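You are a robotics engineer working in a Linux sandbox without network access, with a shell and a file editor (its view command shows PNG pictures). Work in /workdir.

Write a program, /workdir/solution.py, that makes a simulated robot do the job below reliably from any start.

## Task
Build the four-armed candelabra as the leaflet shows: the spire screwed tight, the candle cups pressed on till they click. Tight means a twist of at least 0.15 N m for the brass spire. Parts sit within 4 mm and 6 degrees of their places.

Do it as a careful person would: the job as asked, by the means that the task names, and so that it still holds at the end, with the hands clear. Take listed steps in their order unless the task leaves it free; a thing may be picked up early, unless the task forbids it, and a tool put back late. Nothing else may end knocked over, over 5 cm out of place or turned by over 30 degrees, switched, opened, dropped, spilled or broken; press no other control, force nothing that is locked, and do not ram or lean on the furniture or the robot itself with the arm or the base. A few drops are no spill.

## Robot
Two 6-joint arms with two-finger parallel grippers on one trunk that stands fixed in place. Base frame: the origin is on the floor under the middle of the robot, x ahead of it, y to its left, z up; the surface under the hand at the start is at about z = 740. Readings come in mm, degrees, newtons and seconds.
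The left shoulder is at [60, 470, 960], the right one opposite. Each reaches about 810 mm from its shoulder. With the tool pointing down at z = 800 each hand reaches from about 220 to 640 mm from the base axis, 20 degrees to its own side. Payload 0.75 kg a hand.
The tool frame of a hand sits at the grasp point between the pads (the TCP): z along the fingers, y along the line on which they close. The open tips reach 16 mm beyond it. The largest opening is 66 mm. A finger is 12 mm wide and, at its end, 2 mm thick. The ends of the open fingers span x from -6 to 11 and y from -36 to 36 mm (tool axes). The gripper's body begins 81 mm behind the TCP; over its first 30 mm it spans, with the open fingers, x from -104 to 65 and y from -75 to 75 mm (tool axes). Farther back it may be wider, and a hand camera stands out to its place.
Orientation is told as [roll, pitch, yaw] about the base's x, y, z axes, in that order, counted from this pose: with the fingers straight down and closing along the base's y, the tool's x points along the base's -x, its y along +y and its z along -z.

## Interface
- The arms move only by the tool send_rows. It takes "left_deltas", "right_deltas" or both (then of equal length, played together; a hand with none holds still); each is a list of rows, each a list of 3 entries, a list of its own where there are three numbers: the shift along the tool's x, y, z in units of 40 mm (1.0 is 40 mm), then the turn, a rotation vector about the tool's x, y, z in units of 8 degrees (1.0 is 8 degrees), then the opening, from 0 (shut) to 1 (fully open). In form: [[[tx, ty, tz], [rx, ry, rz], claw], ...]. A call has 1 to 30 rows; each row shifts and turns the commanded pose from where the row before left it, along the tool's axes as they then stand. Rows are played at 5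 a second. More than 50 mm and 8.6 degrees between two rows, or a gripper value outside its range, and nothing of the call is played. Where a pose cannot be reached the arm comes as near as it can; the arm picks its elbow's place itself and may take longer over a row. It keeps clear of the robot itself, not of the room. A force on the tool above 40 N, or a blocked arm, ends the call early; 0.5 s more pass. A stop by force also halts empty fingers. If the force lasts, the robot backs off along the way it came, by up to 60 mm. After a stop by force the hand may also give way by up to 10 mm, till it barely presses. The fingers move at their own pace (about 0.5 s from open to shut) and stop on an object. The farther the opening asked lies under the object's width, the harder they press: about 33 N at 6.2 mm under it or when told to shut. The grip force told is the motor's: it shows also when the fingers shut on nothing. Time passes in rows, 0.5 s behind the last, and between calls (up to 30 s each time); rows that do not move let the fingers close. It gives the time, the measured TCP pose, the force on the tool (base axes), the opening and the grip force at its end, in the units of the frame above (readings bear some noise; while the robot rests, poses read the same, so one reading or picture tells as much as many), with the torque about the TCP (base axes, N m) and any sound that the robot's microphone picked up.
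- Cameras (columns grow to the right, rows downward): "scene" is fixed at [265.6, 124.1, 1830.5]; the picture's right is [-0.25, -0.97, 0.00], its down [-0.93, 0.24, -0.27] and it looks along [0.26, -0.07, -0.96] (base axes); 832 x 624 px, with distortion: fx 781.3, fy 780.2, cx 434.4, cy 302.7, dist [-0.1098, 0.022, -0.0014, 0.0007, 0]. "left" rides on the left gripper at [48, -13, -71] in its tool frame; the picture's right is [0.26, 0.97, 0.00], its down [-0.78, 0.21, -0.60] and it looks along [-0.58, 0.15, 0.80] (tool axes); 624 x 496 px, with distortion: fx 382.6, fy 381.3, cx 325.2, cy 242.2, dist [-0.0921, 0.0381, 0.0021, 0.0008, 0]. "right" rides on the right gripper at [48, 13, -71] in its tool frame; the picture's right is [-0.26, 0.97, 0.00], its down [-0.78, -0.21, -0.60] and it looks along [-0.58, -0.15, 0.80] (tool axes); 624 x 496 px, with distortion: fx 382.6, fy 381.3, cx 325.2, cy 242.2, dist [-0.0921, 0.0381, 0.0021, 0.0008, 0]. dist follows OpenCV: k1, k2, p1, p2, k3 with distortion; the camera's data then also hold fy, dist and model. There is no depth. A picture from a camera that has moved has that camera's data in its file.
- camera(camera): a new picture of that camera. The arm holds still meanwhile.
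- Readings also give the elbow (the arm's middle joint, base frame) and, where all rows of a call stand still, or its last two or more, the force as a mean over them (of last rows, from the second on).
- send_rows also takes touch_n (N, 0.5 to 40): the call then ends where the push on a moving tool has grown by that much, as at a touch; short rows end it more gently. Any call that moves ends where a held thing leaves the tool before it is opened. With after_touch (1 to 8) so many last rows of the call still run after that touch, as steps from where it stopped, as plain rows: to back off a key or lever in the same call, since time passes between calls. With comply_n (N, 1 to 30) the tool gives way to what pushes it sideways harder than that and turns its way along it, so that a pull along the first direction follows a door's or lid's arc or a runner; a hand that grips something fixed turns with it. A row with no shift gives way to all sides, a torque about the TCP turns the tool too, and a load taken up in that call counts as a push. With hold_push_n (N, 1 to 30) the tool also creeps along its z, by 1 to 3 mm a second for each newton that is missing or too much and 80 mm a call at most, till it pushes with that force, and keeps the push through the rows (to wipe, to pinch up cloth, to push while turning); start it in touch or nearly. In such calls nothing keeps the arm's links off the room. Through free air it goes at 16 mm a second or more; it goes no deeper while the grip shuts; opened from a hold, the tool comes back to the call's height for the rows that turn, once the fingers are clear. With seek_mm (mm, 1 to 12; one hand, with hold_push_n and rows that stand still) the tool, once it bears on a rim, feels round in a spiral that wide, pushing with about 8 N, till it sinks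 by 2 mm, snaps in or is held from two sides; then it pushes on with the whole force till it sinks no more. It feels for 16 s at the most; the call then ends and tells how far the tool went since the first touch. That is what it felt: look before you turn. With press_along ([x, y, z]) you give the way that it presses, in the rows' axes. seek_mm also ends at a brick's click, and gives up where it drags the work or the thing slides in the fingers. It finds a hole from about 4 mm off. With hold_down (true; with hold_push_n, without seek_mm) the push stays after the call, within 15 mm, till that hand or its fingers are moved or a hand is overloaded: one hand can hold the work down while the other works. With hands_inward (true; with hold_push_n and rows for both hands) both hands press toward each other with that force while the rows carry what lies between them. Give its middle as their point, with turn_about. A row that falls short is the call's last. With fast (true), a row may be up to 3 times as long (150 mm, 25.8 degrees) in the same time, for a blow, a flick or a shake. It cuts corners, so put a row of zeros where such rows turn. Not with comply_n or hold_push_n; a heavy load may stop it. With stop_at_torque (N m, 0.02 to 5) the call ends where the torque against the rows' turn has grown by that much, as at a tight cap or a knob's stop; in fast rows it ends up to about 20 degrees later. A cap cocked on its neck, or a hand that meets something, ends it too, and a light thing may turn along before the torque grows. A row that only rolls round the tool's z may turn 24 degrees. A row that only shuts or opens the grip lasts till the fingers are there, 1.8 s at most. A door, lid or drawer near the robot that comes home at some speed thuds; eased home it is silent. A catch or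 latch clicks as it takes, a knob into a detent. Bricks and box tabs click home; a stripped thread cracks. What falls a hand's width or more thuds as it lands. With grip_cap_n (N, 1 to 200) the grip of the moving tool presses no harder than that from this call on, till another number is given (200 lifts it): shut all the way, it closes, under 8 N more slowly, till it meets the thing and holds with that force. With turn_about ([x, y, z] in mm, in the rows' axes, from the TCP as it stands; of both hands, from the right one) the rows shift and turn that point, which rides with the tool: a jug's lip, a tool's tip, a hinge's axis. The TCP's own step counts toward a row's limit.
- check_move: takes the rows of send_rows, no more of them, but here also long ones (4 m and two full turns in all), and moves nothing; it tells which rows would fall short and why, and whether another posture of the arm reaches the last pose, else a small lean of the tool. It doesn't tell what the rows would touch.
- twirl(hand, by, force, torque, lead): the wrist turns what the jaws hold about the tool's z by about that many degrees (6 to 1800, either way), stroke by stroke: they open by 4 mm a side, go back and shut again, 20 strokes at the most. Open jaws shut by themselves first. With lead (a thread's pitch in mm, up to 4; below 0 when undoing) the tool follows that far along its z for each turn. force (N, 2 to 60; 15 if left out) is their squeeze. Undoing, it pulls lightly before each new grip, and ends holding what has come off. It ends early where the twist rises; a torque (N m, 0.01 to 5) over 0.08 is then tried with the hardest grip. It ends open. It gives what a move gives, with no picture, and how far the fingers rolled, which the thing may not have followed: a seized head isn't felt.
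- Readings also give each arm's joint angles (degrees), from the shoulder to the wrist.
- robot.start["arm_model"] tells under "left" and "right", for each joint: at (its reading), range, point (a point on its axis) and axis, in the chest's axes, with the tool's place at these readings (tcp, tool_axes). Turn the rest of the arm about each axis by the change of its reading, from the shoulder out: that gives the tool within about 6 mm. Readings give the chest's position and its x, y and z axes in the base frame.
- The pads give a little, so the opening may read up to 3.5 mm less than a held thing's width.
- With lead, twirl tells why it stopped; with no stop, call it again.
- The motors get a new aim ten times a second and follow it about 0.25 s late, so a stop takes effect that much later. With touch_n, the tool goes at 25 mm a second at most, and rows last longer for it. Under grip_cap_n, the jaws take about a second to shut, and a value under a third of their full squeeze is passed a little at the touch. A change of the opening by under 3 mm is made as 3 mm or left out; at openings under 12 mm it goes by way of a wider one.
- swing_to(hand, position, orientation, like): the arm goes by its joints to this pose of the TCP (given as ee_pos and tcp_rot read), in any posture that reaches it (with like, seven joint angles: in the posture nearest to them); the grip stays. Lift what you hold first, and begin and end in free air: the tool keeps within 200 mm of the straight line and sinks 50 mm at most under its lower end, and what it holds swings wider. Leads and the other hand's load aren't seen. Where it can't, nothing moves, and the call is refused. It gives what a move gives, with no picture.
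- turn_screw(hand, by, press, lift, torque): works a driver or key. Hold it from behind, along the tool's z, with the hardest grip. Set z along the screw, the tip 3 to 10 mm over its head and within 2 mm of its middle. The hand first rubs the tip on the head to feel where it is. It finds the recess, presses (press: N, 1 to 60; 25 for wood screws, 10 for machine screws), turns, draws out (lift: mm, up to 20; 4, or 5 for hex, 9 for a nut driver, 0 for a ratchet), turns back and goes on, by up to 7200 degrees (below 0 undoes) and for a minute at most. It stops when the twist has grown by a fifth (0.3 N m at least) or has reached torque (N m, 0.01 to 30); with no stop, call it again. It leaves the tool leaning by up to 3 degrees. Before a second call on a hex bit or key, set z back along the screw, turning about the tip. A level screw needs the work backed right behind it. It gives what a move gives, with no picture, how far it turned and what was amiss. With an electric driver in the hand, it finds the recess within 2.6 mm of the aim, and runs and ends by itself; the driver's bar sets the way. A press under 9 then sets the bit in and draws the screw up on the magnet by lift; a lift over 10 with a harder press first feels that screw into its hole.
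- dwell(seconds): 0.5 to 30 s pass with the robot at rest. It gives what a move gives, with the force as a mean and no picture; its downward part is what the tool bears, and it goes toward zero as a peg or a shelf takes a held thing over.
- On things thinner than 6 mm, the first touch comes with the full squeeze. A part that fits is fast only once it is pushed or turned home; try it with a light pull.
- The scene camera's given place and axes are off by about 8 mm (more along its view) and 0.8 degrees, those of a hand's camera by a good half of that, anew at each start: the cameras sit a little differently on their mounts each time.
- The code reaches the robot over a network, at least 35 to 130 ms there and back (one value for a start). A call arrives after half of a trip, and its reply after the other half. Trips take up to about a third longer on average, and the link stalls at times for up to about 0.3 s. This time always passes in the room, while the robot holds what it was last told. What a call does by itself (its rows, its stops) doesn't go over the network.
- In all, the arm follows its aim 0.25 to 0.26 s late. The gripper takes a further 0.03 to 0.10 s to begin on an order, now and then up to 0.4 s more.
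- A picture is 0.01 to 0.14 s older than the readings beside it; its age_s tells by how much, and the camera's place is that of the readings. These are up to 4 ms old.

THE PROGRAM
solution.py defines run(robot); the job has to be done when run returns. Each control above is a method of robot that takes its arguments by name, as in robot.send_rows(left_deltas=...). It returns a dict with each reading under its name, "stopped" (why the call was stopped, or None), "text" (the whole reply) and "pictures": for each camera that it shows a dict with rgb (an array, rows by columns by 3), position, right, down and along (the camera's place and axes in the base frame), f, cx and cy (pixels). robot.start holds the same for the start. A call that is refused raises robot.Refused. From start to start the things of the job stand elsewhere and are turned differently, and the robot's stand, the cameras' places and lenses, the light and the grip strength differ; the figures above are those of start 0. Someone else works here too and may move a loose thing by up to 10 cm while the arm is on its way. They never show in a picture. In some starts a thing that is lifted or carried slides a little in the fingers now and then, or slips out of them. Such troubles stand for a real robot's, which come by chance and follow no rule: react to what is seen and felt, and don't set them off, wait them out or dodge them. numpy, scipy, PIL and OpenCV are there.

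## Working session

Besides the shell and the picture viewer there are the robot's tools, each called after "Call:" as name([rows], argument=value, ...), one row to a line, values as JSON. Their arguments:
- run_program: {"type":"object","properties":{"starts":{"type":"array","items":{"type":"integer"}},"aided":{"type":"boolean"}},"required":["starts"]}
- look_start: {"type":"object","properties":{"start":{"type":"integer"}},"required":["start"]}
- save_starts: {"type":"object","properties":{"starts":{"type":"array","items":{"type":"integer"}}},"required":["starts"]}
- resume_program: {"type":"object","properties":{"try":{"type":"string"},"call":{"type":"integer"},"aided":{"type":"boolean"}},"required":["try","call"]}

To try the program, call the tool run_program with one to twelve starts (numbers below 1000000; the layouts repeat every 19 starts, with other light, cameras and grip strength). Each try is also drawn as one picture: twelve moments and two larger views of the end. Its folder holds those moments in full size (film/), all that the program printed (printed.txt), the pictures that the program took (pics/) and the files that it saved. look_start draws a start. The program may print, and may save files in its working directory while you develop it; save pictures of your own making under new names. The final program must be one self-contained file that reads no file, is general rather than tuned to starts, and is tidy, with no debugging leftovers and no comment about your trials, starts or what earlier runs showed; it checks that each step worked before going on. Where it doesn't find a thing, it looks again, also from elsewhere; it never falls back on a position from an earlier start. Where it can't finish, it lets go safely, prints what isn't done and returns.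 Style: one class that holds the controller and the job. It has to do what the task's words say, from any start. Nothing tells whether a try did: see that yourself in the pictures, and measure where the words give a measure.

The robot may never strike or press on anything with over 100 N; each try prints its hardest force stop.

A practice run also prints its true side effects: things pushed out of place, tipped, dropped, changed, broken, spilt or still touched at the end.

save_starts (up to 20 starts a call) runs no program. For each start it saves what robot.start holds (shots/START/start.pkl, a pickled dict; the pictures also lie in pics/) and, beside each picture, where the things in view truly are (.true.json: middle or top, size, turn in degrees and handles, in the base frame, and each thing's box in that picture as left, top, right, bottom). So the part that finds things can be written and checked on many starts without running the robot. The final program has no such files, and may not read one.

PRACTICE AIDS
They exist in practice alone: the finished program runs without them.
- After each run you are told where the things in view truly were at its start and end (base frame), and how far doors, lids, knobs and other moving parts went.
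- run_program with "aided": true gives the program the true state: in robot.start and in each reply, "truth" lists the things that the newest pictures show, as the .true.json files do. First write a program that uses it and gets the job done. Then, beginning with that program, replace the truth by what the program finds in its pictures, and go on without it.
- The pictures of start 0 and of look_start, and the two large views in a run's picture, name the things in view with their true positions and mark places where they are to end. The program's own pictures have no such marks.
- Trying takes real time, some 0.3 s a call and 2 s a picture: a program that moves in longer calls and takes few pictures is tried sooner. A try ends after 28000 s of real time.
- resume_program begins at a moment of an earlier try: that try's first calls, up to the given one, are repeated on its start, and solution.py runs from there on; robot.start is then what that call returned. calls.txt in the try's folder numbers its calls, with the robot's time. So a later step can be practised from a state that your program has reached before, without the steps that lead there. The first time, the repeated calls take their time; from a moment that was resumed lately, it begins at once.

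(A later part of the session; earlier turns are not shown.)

```bash
cd /workdir && cat src/e_find.py src/f_room.py
```

```text
# ---------------------------------------------------------------- finding things

CELL = 2.0
TABLE_LOW, TABLE_HIGH = np.array([216.0, -680.0, 734.0]), np.array([824.0, 600.0, 846.0])


def read_map(view, image, points):
    pixels = np.clip(np.rint(project(view, points)[0]).astype(int), 0, np.array(image.shape[::-1]) - 1)
    return image[pixels[:, 1], pixels[:, 0]]


def find_tray(views):
    """The tray's pose, from its green felt and then from its edges."""
    xs, ys = np.arange(250, 800, 4.0), np.arange(-600, 600, 4.0)
    points, green = lattice(xs, ys, [TABLE + FELT]), 0
    for view in views:
        green = green + in_sight(view, points) * (read_map(view, colour_ratios(view.rgb)[1], points) - view.cast[0] < -0.25)
    patches, _ = ndimage.label(np.reshape(green > 1, (len(xs), len(ys))))
    felt = points[patches.ravel() == np.bincount(patches[patches > 0], minlength=2)[1:].argmax() + 1]
    centre, _, angle = cv2.minAreaRect(felt[:, :2].astype(np.float32))
    guess = shift(*centre, TABLE) @ turn(2, rad((angle + 45) % 90 - 45))
    return fit([belief(make_tray(), guess, (10.0, 0.01))], views, (10, 6, 3, 2), cover_of([]), budget=400).pose


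def find_leaflet(marks):
    """The pose of the leaning leaflet's lower edge, from the marks on its print."""
    marks = marks[(marks[:, 2] > 785) & (marks[:, 2] < 1020) & (np.abs(marks[:, 0] - 290 - 0.57 * marks[:, 2]) < 70)]
    terms, weight = np.c_[np.ones(len(marks)), marks[:, 1]], np.ones(len(marks))
    ahead = marks[:, 0] - 0.57 * (marks[:, 2] - TABLE)
    for _ in range(20):
        line = np.linalg.lstsq(terms * weight[:, None], ahead * weight, rcond=None)[0]
        weight = 1 / np.hypot(1, (terms @ line - ahead) / 2)
    middle = np.mean(np.percentile(marks[weight > 0.5, 1], [0.5, 99.5]))
    return shift(line[0] + line[1] * middle, middle, TABLE) @ turn(2, -np.arctan(line[1]))


def metal_volume(views, low, high):
    """For each cell, the share of the views that see metal there; copper counts below zero."""
    counts = np.ceil((high - low) / (4 * CELL)).astype(int)
    blocks = lattice(*map(np.arange, counts)) * 4
    centres = low + (blocks + 1.5) * CELL
    seen = np.array([in_sight(v, centres, margin=3.0) for v in views])
    metal = [colour_maps(v)[..., 3] for v in views]
    votes = sum(s * read_map(v, cv2.dilate(np.abs(m), np.ones((13, 13))), centres) for v, m, s in zip(views, metal, seen))
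    likely = (votes > 0.6 * seen.sum(0)) & (seen.sum(0) >= 2)
    cells = (blocks[likely, None] + lattice(*[np.arange(4)] * 3)).reshape(-1, 3)
    seen, share = np.repeat(seen[:, likely], 64, 1), np.zeros((2, len(cells)))
    for view, image, mine in zip(views, metal, seen):
        found = read_map(view, image, low + cells[mine] * CELL)
        share[:, mine] += [np.abs(found), found]
    volume = np.zeros(counts * 4, np.float32)
    volume[tuple(cells.T)] = (share[0] / seen.sum(0)) ** 3 * np.where(share[1] < -0.2 * share[0], -1, 1)
    return volume


def spread_out(points, count):
    """So many of the points, each as far as can be from those before it."""
    chosen, distance = [], norm(points - points.mean(0)) + 1000
    for _ in range(count):
        chosen.append(points[distance.argmax()])
        distance = np.minimum(distance, norm(points - chosen[-1]))
    return np.array(chosen)


def orientations(folds, step, most_tilt):
    """Turns, about a step apart, that look different on a shape with so many folds (0: round)."""
    tilts = np.arange(0, most_tilt + 1e-6, step)
    ways = np.array([(t, a) for t in tilts for a in np.arange(0, 2 * np.pi - step / 2, step / max(np.sin(t), 1e-3))])
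    spins = turn(2, np.arange(0, 2 * np.pi / folds - 1e-6, step) if folds else [0.0])
    return ((turn(2, ways[:, 1]) @ turn(1, ways[:, 0]))[:, None] @ spins).reshape(-1, 4, 4)


@cache
def template(kind):
    """Probes inside and around a shape, in many orientations, and the weight of each."""
    shape, (anchor, most_tilt) = SHAPES[kind], SEARCH[kind]
    cloud, tree = shape.cloud[shape.cloud[:, 2] < (28 if kind == "foot" else 99)], cKDTree(shape.cloud[:, :3])
    exposed = np.all([tree.query(cloud[:, :3] + d * cloud[:, 3:])[0] > 0.85 * d for d in (4.5, 9)], 0)
    around = spread_out(cloud[exposed], 96)
    inside = spread_out(cloud, 48)
    probes = np.vstack([inside[:, :3] - 2.2 * inside[:, 3:], around[:, :3] + 4.5 * around[:, 3:]]) - anchor
    turns = orientations(0, rad(4), rad(most_tilt)) if kind == "foot" else orientations(shape.folds, rad(15), rad(most_tilt))
    sideways = np.clip(1.05 - 1.4 * np.abs(turns[:, 2, :3] @ around[:, 3:].T), 0.02, 1)
    weights = np.hstack([np.full((len(turns), 48), 1 / 48), -0.8 * sideways / sideways.sum(1, keepdims=True)])
    return turns @ shift(*-np.array(anchor)), np.rint(carry(turns, probes) / CELL).astype(np.int32), weights.T.astype(np.float32)


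def propose(kind, volume, low, count):
    """Distinct poses at which the shape fills the volume best and has free space around it."""
    shape, (turns, probes, weights) = SHAPES[kind], template(kind)
    border = np.abs(probes).max() + 1
    field = np.pad((np.clip(volume, 0, 1) * 50).astype(np.uint8), border)
    offsets = (probes @ field.strides).T.astype(np.int32)
    cells = 2 * np.argwhere(ndimage.uniform_filter(volume, 3)[::2, ::2, ::2] > 0.4)
    seeds, field = ((cells + border) @ field.strides).astype(np.int32), field.ravel()
    if not len(seeds):
        return []
    first = sum(field[seeds[:, None] + offsets[k]] for k in range(5))
    tally = np.cumsum(np.bincount(first.ravel(), minlength=256)[::-1])[::-1]
    seed, way = np.nonzero(first >= max(50, np.argmax(tally < 500000) - 1))
    score = sum(field[seeds[seed] + offset[way]] * weight[way] for offset, weight in zip(offsets, weights)) / 50
    order, poses = np.argsort(-score)[:40000], []
    found, score = shift(*(low + cells[seed[order]] * CELL).T) @ turns[way[order]], score[order]
    marks = [[0, 0, -22], [0, 0, 28], [PIN, 0, 45]] if kind == "arm" else [[0, 0, 0], [0, 0, 40]]
    places, middles = carry(found, np.array(marks)), carry(found, shape.middle[None])[:, 0]
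    while len(poses) < count and len(score) and score.max() > 0.08:
        best = score.argmax()
        poses.append(found[best])
        score[norm(places - places[best]).max(1) < 12] = 0
        score[norm(middles - middles[best]) < 20] *= 0.85
    return poses


def carve(volume, low, shape, pose, margin):
    """Empties the cells in and near a shape."""
    points, cells = carry(pose, shape.cloud[:, :3]), np.argwhere(volume)
    cells = cells[norm(low + cells * CELL - points.mean(0)) < 2 * shape.reach]
    distance, nearest = cKDTree(points).query(low + cells * CELL)
    inside = np.sum((low + cells * CELL - points[nearest]) * (shape.cloud[nearest, 3:] @ pose[:3, :3].T), 1) < 0
    volume[tuple(cells[(distance < margin) | (inside & (distance < 20))].T)] = 0


def overlap(a, b):
    """The share of the smaller part that runs through the other."""
    a, b = sorted((a, b), key=lambda part: len(SHAPES[part.kind].cloud))
    points, cloud = carry(invert(b.pose) @ a.pose, SHAPES[a.kind].inner), SHAPES[b.kind].cloud
    distance, nearest = cKDTree(cloud[:, :3]).query(points)
    return np.mean((np.sum((points - cloud[nearest, :3]) * cloud[nearest, 3:], 1) < 0) & (distance < 15) | (distance < 2))


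def cover_of(parts):
    return np.vstack([np.zeros((0, 3))] + [carry(p.pose, SHAPES[p.kind].screen) for p in parts]).astype(np.float32)


def over_floor(tray, points):
    """How high points lie over the table or the tray."""
    local = carry(invert(tray), points)
    return local[..., 2] - FELT * np.all(np.abs(local[..., :2]) < TRAY_HALF, -1)


def judge(kind, pose, views, cover, tray, spans=(3, 2), budget=110):
    """A part fitted from this guess, with a merit that tells how well it explains the pictures."""
    shape = SHAPES[kind]
    views = best_views(views, shape, pose, 6)
    cover = cover[norm(cover[:, :2] - pose[:2, 3]) < 200]
    part = fit([belief(shape, pose, (6.0, 0.25))], views, spans, cover, budget=budget)
    lowest = np.percentile(over_floor(tray, carry(part.pose, shape.cloud[:, :3])), 0.5)
    resting = np.interp(lowest, [-9, -3, 10, 14], [0.5, 1, 1, 0.85]) * (1 + 0.03 * part.pose[2, 2])
    coloured = min(1, filled(shape, part.pose, views, cover, PAINT[kind]) / 0.75)
    merit = part.support / USUAL_SUPPORT[kind] * min(1, part.count / 150) * coloured * resting
    return SimpleNamespace(kind=kind, pose=part.pose, merit=merit)


def rested(kind, pose, tray):
    """The pose moved up or down onto the floor."""
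    return shift(0, 0, -np.percentile(over_floor(tray, carry(pose, SHAPES[kind].cloud[:, :3])), 0.3)) @ pose


def look_alikes(part):
    """Poses at which a part looks much the same as at its own."""
    if part.kind == "foot":
        return part.pose @ turn(2, rad([0, 22.5, 45, 67.5]))
    waist = shift(0, 0, dict(hub=13.4, pan=9, knop=17, stem=30, cup=25).get(part.kind, 0))
    return [part.pose] + [part.pose @ waist @ turn(0, np.pi) @ invert(waist)] * bool(waist[2, 3])


def find_parts(views, wanted, volume, low, known, tray):
    """Looks for so many parts of each kind in the volume, apart from the known ones."""
    found = []
    for part in known:
        carve(volume, low, SHAPES[part.kind], part.pose, 9 if part.kind == "foot" else 4)
    for kinds, effort, least in [(("foot", "knop"), 5, 0.7), (wanted, 4, 0.75), (wanted, 16, 0.7), (wanted, 40, LEAST_MERIT)]:
        missing = {kind: wanted.get(kind, 0) - sum(p.kind == kind for p in found) for kind in kinds}
        cover, pool = cover_of(known + found), []
        for kind in (kind for kind in kinds if missing[kind]):
            guesses = propose(kind, PAINT[kind] * volume, low, effort + 3 * missing[kind])
            spans = (12, 8, 5, 3) if kind == "foot" else (5, 3)
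            rough = sorted((judge(kind, pose, views, cover, tray, spans, 70) for pose in guesses), key=lambda p: -p.merit)
            fine = [judge(kind, pose, views, cover, tray) for p in rough[:effort // 4 + 2 * missing[kind]] for pose in look_alikes(p)]
            fine = sorted(fine, key=lambda p: -p.merit)
            pool += fine + [judge(kind, rested(kind, p.pose, tray), views, cover, tray, (3, 3, 2)) for p in fine[:2 * missing[kind]]]
        for part in sorted(pool, key=lambda p: -p.merit):
            if missing[part.kind] and part.merit > least and all(overlap(part, p) < 0.12 for p in known + found):
                found.append(part)
                missing[part.kind] -= 1
                carve(volume, low, SHAPES[part.kind], part.pose, 9 if part.kind == "foot" else 4)
    return found


def filled(shape, pose, views, cover, paint):
    """The share of the shape's visible picture that has its colour."""
    points, found = carry(pose, shape.inner), [np.zeros(1)]
    for view in views:
        around = project(view, points[in_sight(view, points, cover)])[0][:, None] + [[-1.5, 0], [1.5, 0], [0, 1.5], [0, -1.5]]
        found += [(paint * sample(colour_maps(view), around)[..., 3]).max(1)] if len(around) else []
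    return np.mean(np.clip(np.concatenate(found), 0, 1))


def best_views(views, shape, pose, count):
    """The views that show most of the shape, and largest."""
    points = carry(pose, shape.inner)
    worth = np.array([in_sight(v, points).mean() ** 2 * v.lens[0, 0] / norm(v.pose[:3, 3] - points[0]) for v in views])
    return [views[i] for i in np.argsort(-worth)[:count] if worth[i] > 0.1]


SHAPES = make_shapes()
# For each kind: a point deep inside it, and the largest tilt at which it is looked for.
SEARCH = dict(foot=((0, 0, 16), 16), knop=((0, 0, 17), 180), hub=((0, 0, 25), 180), stem=((0, 0, 26), 180), pan=((0, 0, 5), 180),
              cup=((0, 0, 22), 180), spire=((0, 0, 9), 180), arm=((0, 0, 12), 180))
PAINT = dict.fromkeys(SEARCH, 1) | {"knop": -1}
COUNT = dict(foot=1, stem=1, hub=1, knop=1, spire=1, arm=4, pan=4, cup=4)
USUAL_SUPPORT = dict(foot=0.35, stem=0.46, hub=0.42, knop=0.44, spire=0.5, arm=0.46, pan=0.55, cup=0.35)
LEAST_MERIT, LEAST_SUPPORT = 0.55, 0.1


# ---------------------------------------------------------------- room to move

FAR, FIELD_CELL, GRAZE = 30.0, 1.5, 1.5
PEG = solid([turned([4, 0, 4, 13, 0, 13])])
STAND = [((-400, -900, 0), (205, 900, 800)), ((-400, -360, 0), (100, 360, 2000)),
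         ((-50, 360, 0), (170, 580, 1000)), ((-50, -580, 0), (170, -360, 1000))]


def distance_to_shape(shape, pose, points):
    if not hasattr(shape, "field"):
        shape.corner = shape.skin[:, :3].min(0) - FAR - 2
        cells = np.rint((shape.skin[:, :3] - shape.corner) / FIELD_CELL).astype(int)
        empty = np.ones(cells.max(0) + int(FAR / FIELD_CELL) + 2, bool)
        empty[tuple(cells.T)] = False
        shape.field = np.minimum(ndimage.distance_transform_edt(empty, FIELD_CELL), FAR).astype(np.float32)
    cells = np.rint((carry(invert(pose), points) - shape.corner) / FIELD_CELL).astype(int)
    return shape.field.ravel()[np.ravel_multi_index(np.moveaxis(cells, -1, 0), shape.field.shape, mode="clip")]


def distance_to_box(frame, low, high, points):
    local = carry(invert(frame), points)
    beyond = np.maximum(low - local, local - high)
    return norm(np.maximum(beyond, 0)) + np.minimum(beyond.max(-1), 0)


def distances(room, points):
    """How far points lie from the room's boxes, shapes and robot blocks; FAR at the most."""
    flat = points.reshape(-1, 3)
    out, (x, y, z) = np.full(len(flat), FAR), flat.T.copy()
    lowest, highest = flat.min(0), flat.max(0)
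    for low, high, measure in room:
        if (low < highest).all() and (high > lowest).all():
            near = np.flatnonzero((z < high[2]) & (z > low[2]) & (x > low[0]) & (x < high[0]) & (y > low[1]) & (y < high[1]))
            if len(near):
                out[near] = np.minimum(out[near], measure(flat[near]))
    return out.reshape(points.shape[:-1])


def obstacle(corners, measure):
    return corners.min(0) - FAR, corners.max(0) + FAR, measure


def shape_obstacle(shape, pose):
    return obstacle(carry(pose, shape.cloud[:, :3]), partial(distance_to_shape, shape, pose))


def box_obstacle(frame, low, high):
    return obstacle(carry(frame, lattice(*zip(low, high))), partial(distance_to_box, frame, np.array(low), np.array(high)))


def block_obstacle(shape, pose):
    def measure(points):
        return (carry(invert(pose), points) @ shape.planes[:, :3].T + shape.planes[:, 3]).max(1) - 8
    return obstacle(carry(pose, shape.corners), measure)


def furniture(tray, leaflet):
    boxes = [(tray, (-900, -1500, -300), (900, 1500, -GRAZE)), (tray, (*-TRAY_HALF, -9), (*TRAY_HALF, FELT - GRAZE)),
             (leaflet @ turn(1, rad(30)), (-2, -228, -10), (150, 228, 305))] + [(np.eye(4), *box) for box in STAND]
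    return [box_obstacle(*box) for box in boxes] + [shape_obstacle(PEG, tray @ shift(x, y, FELT)) for x, y, _, _ in PEGS]


def hand_probes(tip_spacing, spacing):
    """Points on the shut hand: place, how each follows the opening, and the room that it needs."""
    finger = FINGERS[0].surface
    finger = np.vstack([thinned(finger[finger[:, 2] > -6], tip_spacing), thinned(finger[finger[:, 2] <= -6], spacing / 2)])
    body = thinned(np.vstack([b.surface for b in GRIPPER]), spacing)
    need = np.interp(finger[:, 2], [-60, -10, 10], [6, 2.5, 0.7])
    return np.vstack([np.c_[finger * [1, side, 1], np.full(len(finger), side / 2), need] for side in (1, -1)]
                     + [np.c_[body, np.tile([0, 9], (len(body), 1))]])


HAND_PROBES, COARSE_PROBES = hand_probes(3.5, 17), hand_probes(9, 24)
HAND_CORNERS = np.insert(np.vstack([carry(pose, b.corners) for b, pose in hand_blocks(np.eye(4), 20)]), 3, 1, axis=1)
FOREARM_PROBES = thinned(FOREARM_BLOCK.surface[FOREARM_BLOCK.surface[:, 0] > -220], 26)


def hand_points(tool, gap, probes=HAND_PROBES):
    return carry(tool, probes[:, :3] + np.outer(probes[:, 3], [0, gap, 0]))


def spare_room(room, hand, q, gap, probes=HAND_PROBES, load=None):
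    """By how much an arm, and the points that it carries, have more room than they need, at each posture."""
    _, wrist, tool = links(hand, q)
    points = [hand_points(tool, gap, probes), carry(wrist, FOREARM_PROBES)] + ([] if load is None else [carry(tool, load)])
    need = np.r_[probes[:, 4], np.full(len(FOREARM_PROBES), 12), np.zeros(0 if load is None else len(load))]
    return (distances(room, np.concatenate(points, -2)) - need).min(-1)


# ---------------------------------------------------------------- grasps

# Where a part may be taken: a place, the width there, the fingers' headings and skews in degrees, and a merit.
EVERY_WAY, SKEWED = range(0, 360, 15), range(-75, 91, 15)
GRIP_SITES = dict(
    foot=[((0, 0, 150), 7, [0], [0], 0), ((0, 0, 110), 7, [0], [0], -0.2)],
    stem=[((0, 0, 27), 37.4, [0], [0], 0), ((0, 0, 58), 20, [0], [0], -0.8)],
    hub=[((0, 0, 33), 24.8, [0, 22, 45, 68], [0], 0), ((0, 0, 25), 24.8, [45], [0], 0),
         ((SOCKET, 0, 17), 18.8, range(0, 360, 30), [0], -0.8)],
    knop=[((0, 0, 17), 28.6, [0], [0], 0)],
    spire=[((0, 0, 8), 22.4, [0], [0], 0), ((0, 0, 12), 22.4, [0], [0], 0), ((0, 0, 26.5), 18.6, [0], [0], -0.1)],
    arm=[((0, 0, 7), 13, EVERY_WAY, [0], 0), ((0, 0, 15), 13, EVERY_WAY, [0], 0), ((PIN, 0, 14), 13.6, EVERY_WAY, [0], -0.1)],
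    pan=[((0, 0, 8.7), 48.2, [0], [0], 0)],
    cup=[((0, 0, 21), 25, [0], [0], 0), ((0, 0, 29), 25, [0], [0], 0), ((0, 0, 3), 17.6, [0], [0], -0.8)])
# Grasps that are only good enough to fetch a part from an awkward place.
ROUGH_SITES = dict(
    foot=[], pan=[], hub=[((0, 0, 20), 40, [0, 45], [90], 0)],
    stem=[((0, 0, z), width, [0], SKEWED[2:9], 0) for z, width in ((24, 38), (32, 38), (57, 24))],
    knop=[((0, 0, 17), 34, [0], SKEWED, 0)],
    spire=[((0, 0, z), width, [0], SKEWED[1:10], 0) for z, width in ((5, 24), (9, 24), (26, 19), (38, 8))],
    arm=[((x, 0, z), width, [75, 90, 105, 255, 270, 285], [skew, -skew], merit) for x, z, width, skew, merit in (
        (0, -12, 8, 0, 0), (0, 20, 13, 0, 0), (PIN, 12, 14, 0, 0), (PIN, 33, 7, 0, -0.5), (31, 4.5, 7, 25, -0.5),
        (17, 18, 7, 90, -0.5), (52, -15, 7, 90, -0.5))],
    cup=[((0, 0, z), width, [0], SKEWED, 0) for z, width in ((5, 20), (19, 38), (23, 32), (28, 32))])
PAD_MIDDLE = 3.0


def pinch(points, tool, opening):
    """Where fingers that close from this opening meet the points: the width, its middle and both contact patches."""
    x, y, z = carry(invert(tool), points).T
    low, high, slant = (np.interp(z, FINGER_SLICES[::-1, 0], FINGER_SLICES[::-1, i]) for i in (1, 2, 3))
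    between = (z < 15.5) & (x > low) & (x < high) & (np.abs(y) - slant < opening / 2)
    if not between.any():
        return 0, 0, []
    x, y, z, slant = x[between], y[between], z[between], slant[between]
    ends = [np.max(side * y - slant) for side in (1, -1)]
    return sum(ends), (ends[0] - ends[1]) / 2, [np.c_[x, z][side * y - slant > end - 0.6] for side, end in zip((1, -1), ends)]


@cache
def grasps(kind, rough=False):
    """The ways to hold a part: the tool's pose on it, the width, the opening beforehand, a merit and a leeway."""
    shape, found = SHAPES[kind], []
    points, back = thinned(shape.skin, 1.3)[:, :3], shift(0, 0, -np.arange(0, 40, 8.0))
    depths, offside, spares = ([8, 12, 14.5], 0.4, [12, 7]) if rough else ([2, 6, 9, 12], 0, [16, 11, 8])
    for place, width, headings, skews, merit in GRIP_SITES[kind] * (kind != "arm" or not rough) + ROUGH_SITES[kind] * rough:
        near = points[norm(points - place) < 50]
        for heading, skew, tilt, depth in lattice(headings, skews, range(0, 170, 10), depths):
            for roll in (0, 180):
                tool = shift(*place) @ turn(2, rad(heading)) @ turn(0, rad(skew)) @ turn(1, rad(180 + tilt)) @ turn(2, rad(roll))
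                tool = tool @ shift(-PAD_MIDDLE, 0, -depth)
                gap, middle, patches = pinch(near, tool, width + 12)
                if abs(middle) > 0.7 + 10 * offside or not 0.9 * width - 1 - 20 * offside < gap < width + 7:
                    continue
                tool, contact = tool @ shift(0, middle * rough, 0), np.vstack(patches)
                askew = norm(patches[0].mean(0) - patches[1].mean(0))
                if askew > max(3, offside * gap) or not -14 < contact[:, 1].mean() < 13 + 2 * rough:
                    continue
                for opening in np.minimum(gap + np.array(spares), OPEN):
                    if distance_to_shape(shape, np.eye(4), hand_points(tool @ back, opening, COARSE_PROBES)).min() > 2.2:
                        shallow = np.interp(contact[:, 1].mean(), [-14, -4, 6, 9, 12, 15], [0.5, 0, 0, 0.25, 1.2, 2.5])
                        firm = 0.1 * min(norm(contact.std(0)), 4) - 3 * rough * askew / gap
                        found.append((tool, gap, opening, merit + firm - shallow + (opening - gap) / 25, 2.0 * rough))
                        break
    return found


def grasp_table(found):
    return SimpleNamespace(**dict(zip(("tools", "widths", "openings", "merits", "leeways"), map(np.array, zip(*found)))))


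def symmetries(kind):
    return turn(2, np.arange(0, 2 * np.pi - 1e-6, 2 * np.pi / (SHAPES[kind].folds or 36)))


def nearest_like(kind, pose, other):
    """Among the poses at which a part looks as at this one, the nearest to the other."""
    folds, between = SHAPES[kind].folds, invert(pose) @ other
    angle = np.arctan2(between[1, 0] - between[0, 1], between[0, 0] + between[1, 1])
    return pose @ turn(2, np.round(angle * folds / (2 * np.pi)) * 2 * np.pi / folds if folds else angle)


# The leans, in degrees, at which a part rests on a flat top.
RESTS = dict(foot=[0], stem=[0, 90], hub=[0], knop=[0, 90], spire=[0, 95], arm=[90, -90], pan=[0], cup=[0, 78])
WAITING_PLACES = [(290, 120), (290, -170), (330, 290), (330, -300)]
HOVER, LIFT, REGRASP, MOUTH_RANGE = 48.0, 40.0, 2.0, 48.0
JOINT_LEVERS = np.array([600.0, 600.0, 450.0, 200.0, 220.0, 120.0])

# How each part sits on its host, and how far it slides on.
SEATS = dict(stem=("foot", shift(0, 0, 33.5)[None], 151.5), hub=("foot", shift(0, 0, 99.5)[None], 85.5),
             knop=("foot", shift(0, 0, 139.5)[None], 45.5), spire=("foot", shift(0, 0, 173.5)[None], 11.5),
             arm=("hub", QUARTERS @ shift(SOCKET, 0, 26.7), TENON), pan=("arm", shift(PIN, 0, 24.6)[None], 20.8),
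             cup=("arm", shift(PIN, 0, 34.6)[None], 10.8))
```

```bash
cd /workdir && cat src/m_ctl.py src/n_plan.py
```

```text
# ---------------------------------------------------------------- the controller and the job

PARK = rad([0, -20, 100, 0, 80, 0])
SURVEY = rad([[21, -6, 103, 10, 92, 12], [-16, -18, 131, 78, 62, 68], [-8, 9, 90, 64, 40, 105],
              [10, 42, 39, 42, 84, 101], [43, 23, 74, 23, 40, 59], [35, 43, 29, -21, 81, -92],
              [44, 32, 49, -44, 104, -92], [76, 18, 84, -64, 77, -117], [65, 0, 114, -74, 86, -46]])
# Per arm: joint offsets, wrist backlash, then the camera's shift and turn on its mount.
ARM_SPREAD = np.r_[rad([2, 1.5, 1.5, 3, 2, 2, 0.15, 0.15]), [5.0] * 3, rad([0.4] * 3)]
SCENE_SPREAD = np.r_[[12.0] * 3, rad([1.0] * 3)]
# A joint rests off its command by sag (per N m of load) and, against its motion, by friction.
SAG = rad([0, 0.17, 0.15, 0.5, 0.7, 0.5])
FRICTION, LOAD_FRICTION = rad([0.26, 0.10, 0.13, 0.08, 0.08, 0.15]), rad([0, 0.096, 0.096, 0, 0, 0])


class Trouble(Exception):
    """A step did not work out."""


class CandelabraBuilder:
    """Controls the two arms and builds the candelabra."""

    def __init__(self, robot):
        self.robot, self.reply = robot, robot.start
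        self.arms = {}
        for hand in HANDS:
            q = read_joints(self.reply, hand)
            mount = invert(read_pose(self.reply, hand)) @ told_camera_pose(robot.start["pictures"][hand])
            self.arms[hand] = SimpleNamespace(
                q=q, command=q - SAG * gravity_torque(hand, q), mount=mount, errors=np.zeros(len(ARM_SPREAD)),
                lag=np.zeros((2, 6)), usual_lag=np.zeros((2, 6)), opening=OPEN, held=None, grip=None)
        self.scene_errors = np.zeros(6)
        self.casts, self.sample_views = dict.fromkeys(HANDS + ("scene",), (0.0, 0.0)), {}
        self.tray = self.leaflet = self.rack = self.site = None
        self.furniture, self.parts, self.built = [], [], []
        self.chance = np.random.default_rng(0)

    # ------------------------------------------------------------ readings

    def call(self, control, **arguments):
        self.reply = getattr(self.robot, control)(**arguments)
        for hand, arm in self.arms.items():
            arm.q = read_joints(self.reply, hand)
        return self.reply

    def joint_error(self, hand, q, errors=None):
        """By how much the links lie off the motors' angles q."""
        errors = self.arms[hand].errors if errors is None else errors
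        play = np.tanh(gravity_torque(hand, q) / 0.05) * np.r_[0, 0, 0, errors[6:8], 0]
        return errors[:6] + play

    def joints(self, hand):
        return self.arms[hand].q + self.joint_error(hand, self.arms[hand].q)

    def tool(self, hand):
        return forward(hand, self.joints(hand))

    def mount(self, hand, errors=None):
        arm = self.arms[hand]
        return nudged(arm.mount, (arm.errors if errors is None else errors)[8:])

    def gap(self, hand):
        return self.reply[hand + "_finger_gap"]

    def snap(self, camera):
        """A new picture with its calibrated camera."""
        picture = self.robot.camera(camera=camera)["pictures"][camera]
        lens = np.array([[picture["f"], 0, picture["cx"]], [0, picture["fy"], picture["cy"]], [0, 0, 1.0]])
        told = told_camera_pose(picture)
        if camera in HANDS:
            arm = self.arms[camera]
            crept = inverse(camera, told @ invert(arm.mount))
            arm.q = crept if np.abs(crept - arm.q).max() < rad(2) else arm.q
        view = SimpleNamespace(camera=camera, rgb=picture["rgb"], lens=lens, dist=np.array(picture["dist"], float), told=told,
                               motors={h: self.arms[h].q for h in HANDS}, gaps={h: self.gap(h) for h in HANDS}, maps=[])
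        self.sample_views[camera] = view
        return self.locate(view)

    def locate(self, view):
        view.joints = {h: q + self.joint_error(h, q) for h, q in view.motors.items()}
        view.tools = {h: forward(h, q) for h, q in view.joints.items()}
        view.pose = (nudged(view.told, self.scene_errors) if view.camera == "scene"
                     else view.tools[view.camera] @ self.mount(view.camera))
        view.cast = self.casts[view.camera]
        view.blocks = [b for h in HANDS for b in arm_blocks(h, view.joints[h], view.gaps[h])[:2 if h == view.camera else 8]]
        return view

    # ------------------------------------------------------------ motion

    def rest_error(self, hand, q, rising):
        """Where joints come to rest, from their command, after rising or falling to q."""
        torque, lag = gravity_torque(hand, q), self.arms[hand].lag
        friction = FRICTION + LOAD_FRICTION * np.abs(torque)
        return SAG * torque + np.where(rising, lag[1] - friction, lag[0] + friction)

    def rows_to(self, hand, commands):
        """Rows that take the commanded pose through these joint commands."""
        arm, rows = self.arms[hand], []
        for goal in commands:
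            start, whole = arm.command, step_between(forward(hand, arm.command), forward(hand, goal))
            pieces = int(max(norm(whole[:3]) / 46, norm(whole[3:]) / rad(8.2))) + 1
            poses = forward(hand, np.linspace(start, goal, pieces + 1))
            for a, b in zip(poses, poses[1:]):
                step = step_between(np.eye(4), invert(a) @ b)
                rows.append([(step[:3] / 40).tolist(), (step[3:] / rad(8)).tolist(), arm.opening / OPEN])
            arm.command = goal
        return rows

    def play(self, hand, rows, **options):
        """Plays rows. After a stop the command is taken anew from where the arm stands."""
        arm = self.arms[hand]
        for first in range(0, len(rows), 30):
            stopped = self.call("send_rows", **{hand + "_deltas": rows[first:first + 30]}, **options)["stopped"]
            if stopped:
                arm.command = arm.q - SAG * gravity_torque(hand, arm.q)
                return stopped
        return None

    def follow(self, hand, path, free=True, **options):
        """Takes the links through these joint angles, each joint led by its friction."""
        arm = self.arms[hand]
        path = np.atleast_2d(path)
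        path = path - self.joint_error(hand, path)
        at, error, commands = arm.q, arm.q - arm.command, []
        driven, rising = np.zeros(6, bool), np.zeros(6, bool)
        far = np.abs(path - arm.q).max(0) > rad(6)
        arm.lag = np.where(far, arm.usual_lag, arm.lag)
        for q in path:
            moves = np.abs(q - at) > rad([0.015, 0.015, 0.02, 0.05, 0.04, 0.12])
            rising, driven = np.where(moves, q > at, rising), driven | moves
            error, at = np.where(driven, self.rest_error(hand, q, rising), error), np.where(moves, q, at)
            commands.append(at - error)
        stopped = self.play(hand, self.rows_to(hand, commands + commands[-1:] * 2), **options)
        if free and not stopped:
            surprise = np.where(driven, np.clip(arm.q - at, -rad(0.8), rad(0.8)), 0)
            side = (rising.astype(int), np.arange(6))
            arm.lag[side] += 0.5 * surprise
            arm.usual_lag[side] += 0.3 * far * (arm.lag[side] - arm.usual_lag[side])
        return stopped

    def glide(self, hand, goal, pace=12.0, free=True, **options):
        """Moves the tool along a straight line, by pace mm a row."""
        start = self.tool(hand)
        step = step_between(start, goal)
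        count = int(max(norm(step[:3]) / pace, norm(step[3:]) / rad(5))) + 1
        path = inverse(hand, np.array([nudged(start, step * i / count) for i in range(1, count + 1)]))
        if not np.isfinite(path).all() or np.abs(np.diff(path, axis=0, prepend=[self.joints(hand)])).max() > 0.6:
            raise Trouble("a straight move is out of reach")
        return self.follow(hand, path, free, **options)

    def settle(self, hand, goal, within=1.0, tries=3):
        """Corrects the tool till it is that near to the goal; returns how near it came."""
        for attempt in range(tries + 1):
            step = step_between(self.tool(hand), goal)
            miss = max(norm(step[:3]), 40 * norm(step[3:]))
            if miss < within or attempt == tries or self.glide(hand, goal):
                return miss

    def sweep(self, hand, corners):
        """Goes by the joints through these postures, easing in and out."""
        route = np.vstack([self.joints(hand), corners])
        fine = np.concatenate([np.linspace(a, b, 40, endpoint=False) for a, b in zip(route, route[1:])] + [route[-1:]])
        poses = forward(hand, fine)
        steps = np.array([step_between(a, b) for a, b in zip(poses, poses[1:])])
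        cost = np.max([norm(steps[:, :3]) / 42, norm(steps[:, 3:]) / rad(7.8),
                       np.abs(np.diff(fine, axis=0)).max(1) / rad(9)], 0)
        along = np.r_[0, np.cumsum(cost + 1e-9)]
        ease = min(0.45, along[-1] / 3)
        marks = np.r_[np.linspace(ease, along[-1] - ease, int(along[-1] - 2 * ease) + 2), along[-1]]
        return self.follow(hand, np.column_stack([np.interp(marks, along, fine[:, j]) for j in range(6)]))

    # ------------------------------------------------------------ calibration

    def calibrate(self, views):
        """Finds the joints' offsets and the cameras' true places from marks that the views share."""
        size = len(ARM_SPREAD)
        share = {"left": slice(0, size), "right": slice(size, 2 * size), "scene": slice(2 * size, None)}

        def camera_at(view, errors):
            if view.camera == "scene":
                return nudged(view.told, errors)
            hand, q = view.camera, view.motors[view.camera]
            return forward(hand, q + self.joint_error(hand, q, errors)) @ self.mount(hand, errors)

        result = adjust_bundle(views, lambda errors: np.array([camera_at(v, errors[share[v.camera]]) for v in views]),
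                               np.r_[ARM_SPREAD, ARM_SPREAD, SCENE_SPREAD])
        for hand in HANDS:
            self.arms[hand].errors = result.errors[share[hand]]
        self.scene_errors = result.errors[share["scene"]]
        self.casts = {camera: colour_cast([v for v in views if v.camera == camera]) for camera in share}
        for view in views:
            self.locate(view)
        return result

    # ------------------------------------------------------------ planning

    def standing(self, *but):
        """The parts that stand or lie somewhere."""
        but += tuple(arm.held for arm in self.arms.values())
        return [p for p in self.parts if not any(p is b for b in but)]

    def room(self, *but):
        return self.furniture + [shape_obstacle(SHAPES[p.kind], p.pose) for p in self.standing(*but)]

    def other_arm(self, hand):
        """The other arm and what it holds, as obstacles."""
        other = OTHER[hand]
        arm, blocks = self.arms[other], arm_blocks(other, self.joints(other), self.gap(other))
        held = [shape_obstacle(SHAPES[arm.held.kind], self.tool(other) @ arm.grip)] if arm.held else []
        return [block_obstacle(*b) for b in blocks] + held

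    def ease(self, hand, q):
        """How well the arm works in these postures: about 0 if well, and minus infinity if not at all."""
        motors = q - self.arms[hand].errors[:6]
        margin = np.degrees(np.minimum(motors - JOINT_MIN, JOINT_MAX - motors))
        with np.errstate(invalid="ignore", over="ignore"):
            strain = np.sum([0, 0.5, 1, 0.5, 1, 0.5] * np.exp(-margin / [9, 4, 12, 9, 14, 9]), -1)
            return np.where(margin.min(-1) > 0, -strain, -np.inf)

    def options(self, hand, kind, poses, grips, rise, seat=False):
        """Rates taking or putting a part at each pose, in each of its like turns and with each grasp.

        Obstacles are left for check, which is only asked about the options that matter."""
        poses = poses[:, None] @ symmetries(kind)
        heights = ((invert(self.tray) @ poses)[:, :, None, 2:3] @ grips.tools)[..., 0, :]
        likely = (heights[..., 2] < 0.2) & (np.abs(heights[..., 1]) < 0.75) & (heights[..., 3] > 5)
        likely[likely] = (heights[likely] @ HAND_CORNERS.T).min(-1) > -GRAZE
        pose, spin, grip = np.nonzero(likely)
        tools, score = poses[pose, spin] @ grips.tools[grip], np.full(likely.shape, -np.inf)
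        score[likely] = self.ease(hand, inverse(hand, tools)) - (0.5 if seat else 1.5) * tools[:, 2, 1] ** 2
        return SimpleNamespace(hand=hand, poses=poses, grips=grips, rise=rise, seat=seat, score=score,
                               best=score.max(1), checked=np.zeros(score.shape, bool))

    def check(self, table, entry, room):
        """Lowers the score of one option by how tight its way in and out is."""
        hand, grips, (pose, spin, grip) = table.hand, table.grips, entry
        tool = table.poses[pose, spin] @ grips.tools[grip]
        up = shift(0, 0, np.linspace(0, table.rise, int(table.rise / 16) + 2)[1:]) @ tool
        q = inverse(hand, np.concatenate([tool @ shift(0, 0, -np.array([0, 8, 22, HOVER])), up]))
        ease, spare = self.ease(hand, q), np.inf
        if ease.min() == -np.inf or np.abs(np.diff(q[np.r_[3:-1:-1, 4:len(q)]], axis=0)).max() > 0.5:
            spare = -1
        for postures, gap in [(q[:1], grips.openings[grip]), (q[1:4], grips.openings[grip]), (q[4:], grips.widths[grip]),
                              (q[3:4], grips.openings[grip] if table.seat else OPEN)]:
            spare = spare if spare < 0 else min(spare, spare_room(room, hand, postures, gap).min() + grips.leeways[grip])
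        table.score[entry] -= np.exp(-spare / 3) + 0.5 * (ease[0] - ease.min()) if spare >= 0 else np.inf
        table.checked[entry], table.best[pose, grip] = True, table.score[pose, :, grip].max()

    def best_moves(self, takes, goals, rests, room, least):
        """The best chain of moves from a take, by way of rests, to a goal; None if none scores above the least.

        Each argument holds one table for each hand. Returns the chain's score and its first move."""
        merits = takes[0].grips.merits
        while True:
            holding, resting = [np.array([t.best.max(0) for t in goals])], []
            for _ in range(2 if rests else 0):
                at_rest = np.array([t.best for t in rests])
                resting.append(np.max(at_rest + (merits + holding[-1])[:, None], (0, 2)) - REGRASP)
                holding.append(np.maximum(holding[-1], np.max(at_rest + resting[-1][:, None], 1)))
            total = np.array([t.best[0] for t in takes]) + merits + holding[-1]
            if total.max() <= least:
                return None
            hand, grip = np.unravel_index(total.argmax(), total.shape)
            chain = [(takes[hand], 0, grip)]
            for level in range(len(resting), 0, -1):
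                if holding[level][hand, grip] > holding[level - 1][hand, grip]:
                    rest = np.argmax(at_rest[hand, :, grip] + resting[level - 1])
                    chain.append((rests[hand], rest, grip))
                    onward = at_rest[:, rest] + merits + holding[level - 1]
                    hand, grip = np.unravel_index(onward.argmax(), onward.shape)
                    chain.append((rests[hand], rest, grip))
            chain.append((goals[hand], goals[hand].best[:, grip].argmax(), grip))
            chain = [(table, (pose, table.score[pose, :, grip].argmax(), grip)) for table, pose, grip in chain]
            if all(table.checked[entry] for table, entry in chain):
                (take, (_, spin, grip)), (put, (goal, put_spin, _)) = chain[:2]
                return SimpleNamespace(score=total.max(), hand=take.hand, start=take.poses[0, spin], grasp=take.grips.tools[grip],
                                       width=take.grips.widths[grip], opening=take.grips.openings[grip],
                                       firm=not take.grips.leeways[grip], end=put.poses[goal, put_spin],
                                       goal=goal if len(chain) == 2 else None)
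            for table, entry in chain:
                if not table.checked[entry]:
                    self.check(table, entry, room)

    def floor_at(self, points):
        return self.tray[2, 3] - (points[..., :2] - self.tray[:2, 3]) @ self.tray[:2, 2]

    def rests(self, part):
        """Poses in which a part can wait on free places of the table."""
        shape, spots = SHAPES[part.kind], lattice(np.arange(260, 380, 15.0), np.arange(-440, 441, 20.0), [0])
        spots[:, 2] = self.floor_at(spots)
        others = [shape_obstacle(SHAPES[p.kind], p.pose) for p in self.standing(part)] + self.furniture[1:]
        ring = turn(2, np.arange(12) * np.pi / 6)[:, :3, 0] * shape.reach * 0.8
        free = distances(others, spots[:, None] + np.vstack([ring, [0, 0, 0]]) + [0, 0, 8]).min(1) > 14
        spots = spots[free & (norm(spots[:, :2] - self.site[:2, 3]) > 100 + shape.reach)]
        spots = np.unique([spots[norm(spots[:, :2] - wish).argmin()] for wish in WAITING_PLACES], axis=0)
        turns = [turn(2, yaw) @ turn(int(part.kind != "arm"), rad(lean)) @ shift(*-shape.middle)
                 for lean in RESTS[part.kind] for yaw in rad(np.arange(0, 360, 15) if lean else np.arange(0, 90, 15)[:1 + 2 * shape.folds])]
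        poses = [rested(part.kind, shift(*spot) @ t, self.tray) for spot in spots for t in turns]
        if part.kind == "arm":
            room, body = self.room(part, self.rack), shape.cloud[::4, :3]
            upright = [self.rack.pose @ shift(0, y, 0) @ way for y in RACK_HOLES for way in QUARTERS[::2]]
            poses += [pose for pose in upright if distances(room, carry(pose, body)).min() > 6]
        return np.array(poses)

    def plan_take(self, part, room, rough=False):
        """The best grasp of a part, whatever is to follow; None if there is none."""
        grips = grasp_table(grasps(part.kind, rough))
        takes = [self.options(hand, part.kind, part.pose[None], grips, LIFT) for hand in HANDS]
        return self.best_moves(takes, takes, [], room, -30)

    def plan_move(self, part, goals, rise, least=-12.0, regrasp=True):
        """The first move of the best way to bring a part, held or not, to one of the goals; None if there is no way."""
        room, holder = self.room(part), next((arm for arm in self.arms.values() if arm.held is part), None)
        hold = [(invert(holder.grip), holder.width, holder.release, 0.0, 2.5)] if holder else []
        grips = grasp_table(hold + grasps(part.kind))
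        takes = [self.options(hand, part.kind, part.pose[None], grips, LIFT) for hand in HANDS]
        fits = [self.options(hand, part.kind, goals, grips, rise, True) for hand in HANDS]
        for take, put in zip(takes, fits) if holder else ():
            take.checked[:], take.best[:] = True, -np.inf
            take.best[0, 0] = 0 if holder is self.arms[take.hand] else -np.inf
            put.best[:, 0] += 0 if holder.firm else -np.inf
        move = self.best_moves(takes, fits, [], room, least)
        least = move.score if move else least
        if regrasp and least < -REGRASP and (holder or self.best_moves(takes, takes, [], room, -30)):
            poses = self.rests(part)
            rests = [self.options(hand, part.kind, poses, grips, LIFT) for hand in HANDS]
            move = self.best_moves(takes, fits, rests, room, least) or move
        return move

    def route(self, hand, goal):
        """Postures by which the arm gets to the goal with room to spare."""
        arm, start, room = self.arms[hand], self.joints(hand), self.room() + self.other_arm(hand)
        load = carry(arm.grip, thinned(SHAPES[arm.held.kind].cloud[:, :3], 7)) if arm.held else None
        gap = self.gap(hand) if arm.held else arm.opening
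        ends = forward(hand, np.array([start, goal]))
        spare_at_ends = spare_room(room, hand, np.array([start, goal]), gap, COARSE_PROBES, load)

        def passable(a, b, margin):
            count = int(np.abs(b - a) @ JOINT_LEVERS / 24) + 2
            q = np.linspace(a, b, count)
            tools = forward(hand, q)
            away = np.maximum(norm(tools[:, None, :3, 3] - ends[:, :3, 3]), 100 * norm(q[:, None] - [start, goal]))
            wanted = np.minimum(margin, (spare_at_ends - 1.5 + 0.2 * away).min(1))
            if arm.held and arm.held.kind == "foot" and np.any((tools @ arm.grip)[:, 2, 2] < np.cos(rad(16))):
                return False
            return all(np.all(spare_room(room, hand, q[k::4], gap, COARSE_PROBES, load) >= wanted[k::4]) for k in range(min(4, count)))

        raised = shift(0, 0, np.array([50, 110, 180, 250]))[:, None] @ ends
        across = [nudged(a, step_between(a, b) * share) for a, b in raised for share in (1 / 3, 2 / 3)]
        tucked = np.array([start, goal]) + rad([[0, -15, 0, 0, 0, 0], [0, -35, 10, 0, 0, 0]])[:, None]
        vias = np.vstack([inverse(hand, np.concatenate([*raised, across, ends @ shift(0, 0, -70)])), *tucked, PARK])
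        for margin, extra in ((16, 0), (12, 30), (5, 60)):
            scatter = np.linspace(start, goal, extra) + self.chance.normal(size=(extra, 6)) * rad([20, 20, 25, 30, 25, 30])
            nodes = np.vstack([vias, scatter])
            nodes = nodes[self.ease(hand, nodes) > -np.inf]
            nodes = np.vstack([start, goal, nodes[spare_room(room, hand, nodes, gap, COARSE_PROBES, load) > margin]])
            cost, clear = norm((nodes[:, None] - nodes) * JOINT_LEVERS) + 40, set()
            while True:
                before = sparse.csgraph.dijkstra(cost, indices=1, return_predecessors=True)[1]
                if before[0] < 0:
                    break
                path = [0]
                while path[-1] != 1:
                    path.append(before[path[-1]])
                for i, j in zip(path, path[1:]):
                    if (i, j) not in clear and not passable(nodes[i], nodes[j], margin):
                        cost[i, j] = cost[j, i] = 0
                        break
                    clear.add((i, j))
                else:
                    return nodes[path[1:]]
        return None

    def viewpoints(self, hand, points, eyes, ranges=(170, 220, 290), heights=(12, 28, 45, 62), avoid=()):
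        """Postures, the best first, in which a hand's camera sees the points from another side than these eyes."""
        centre = points.mean(0)
        bearing, height, distance, roll = lattice(rad(np.arange(0, 360, 15)), rad(heights), ranges,
                                                  rad([0, -35, 35, -70, 70, -110, 110, 180])).T
        aimed = shift(*centre) @ turn(2, bearing) @ turn(0, -np.pi / 2 - height) @ turn(2, roll) @ shift(0, 0, -distance)
        cameras = aimed @ turn(0, rad(-9))
        q = inverse(hand, cameras @ invert(self.mount(hand)))
        score = 0.5 * self.ease(hand, q) - distance / 200 - 0.1 * np.nan_to_num(norm(q - self.joints(hand)))
        for eye in eyes:
            score -= 2.5 * np.abs(aimed[:, :3, 2] @ unit(centre - eye)) ** 3
        room, cover, rated = self.room() + self.other_arm(hand) + list(avoid), cover_of(self.standing()), []
        cover = cover[norm(cover - centre) < 260]
        screens = arm_blocks(OTHER[hand], self.joints(OTHER[hand]), self.gap(OTHER[hand]))
        order = np.argsort(-score)[:np.sum(score > -np.inf)]
        for batch in (order[i:i + 20] for i in range(0, len(order), 20)):
            if len(rated) > 2 and score[batch[0]] < max(merit for merit, _ in rated):
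                break
            for i in batch[spare_room(room, hand, q[batch], OPEN, COARSE_PROBES) > 14]:
                view = copy(self.sample_views[hand])
                view.pose, view.blocks = cameras[i], screens + hand_blocks(forward(hand, q[i]), OPEN)[:2]
                facing_eye = points + 6 * unit(cameras[i, :3, 3] - points)
                rated.append((score[i] - 4 * (1 - in_sight(view, facing_eye, cover).mean()), i))
        return [q[i] for _, i in sorted(rated, reverse=True)[:5]]
```

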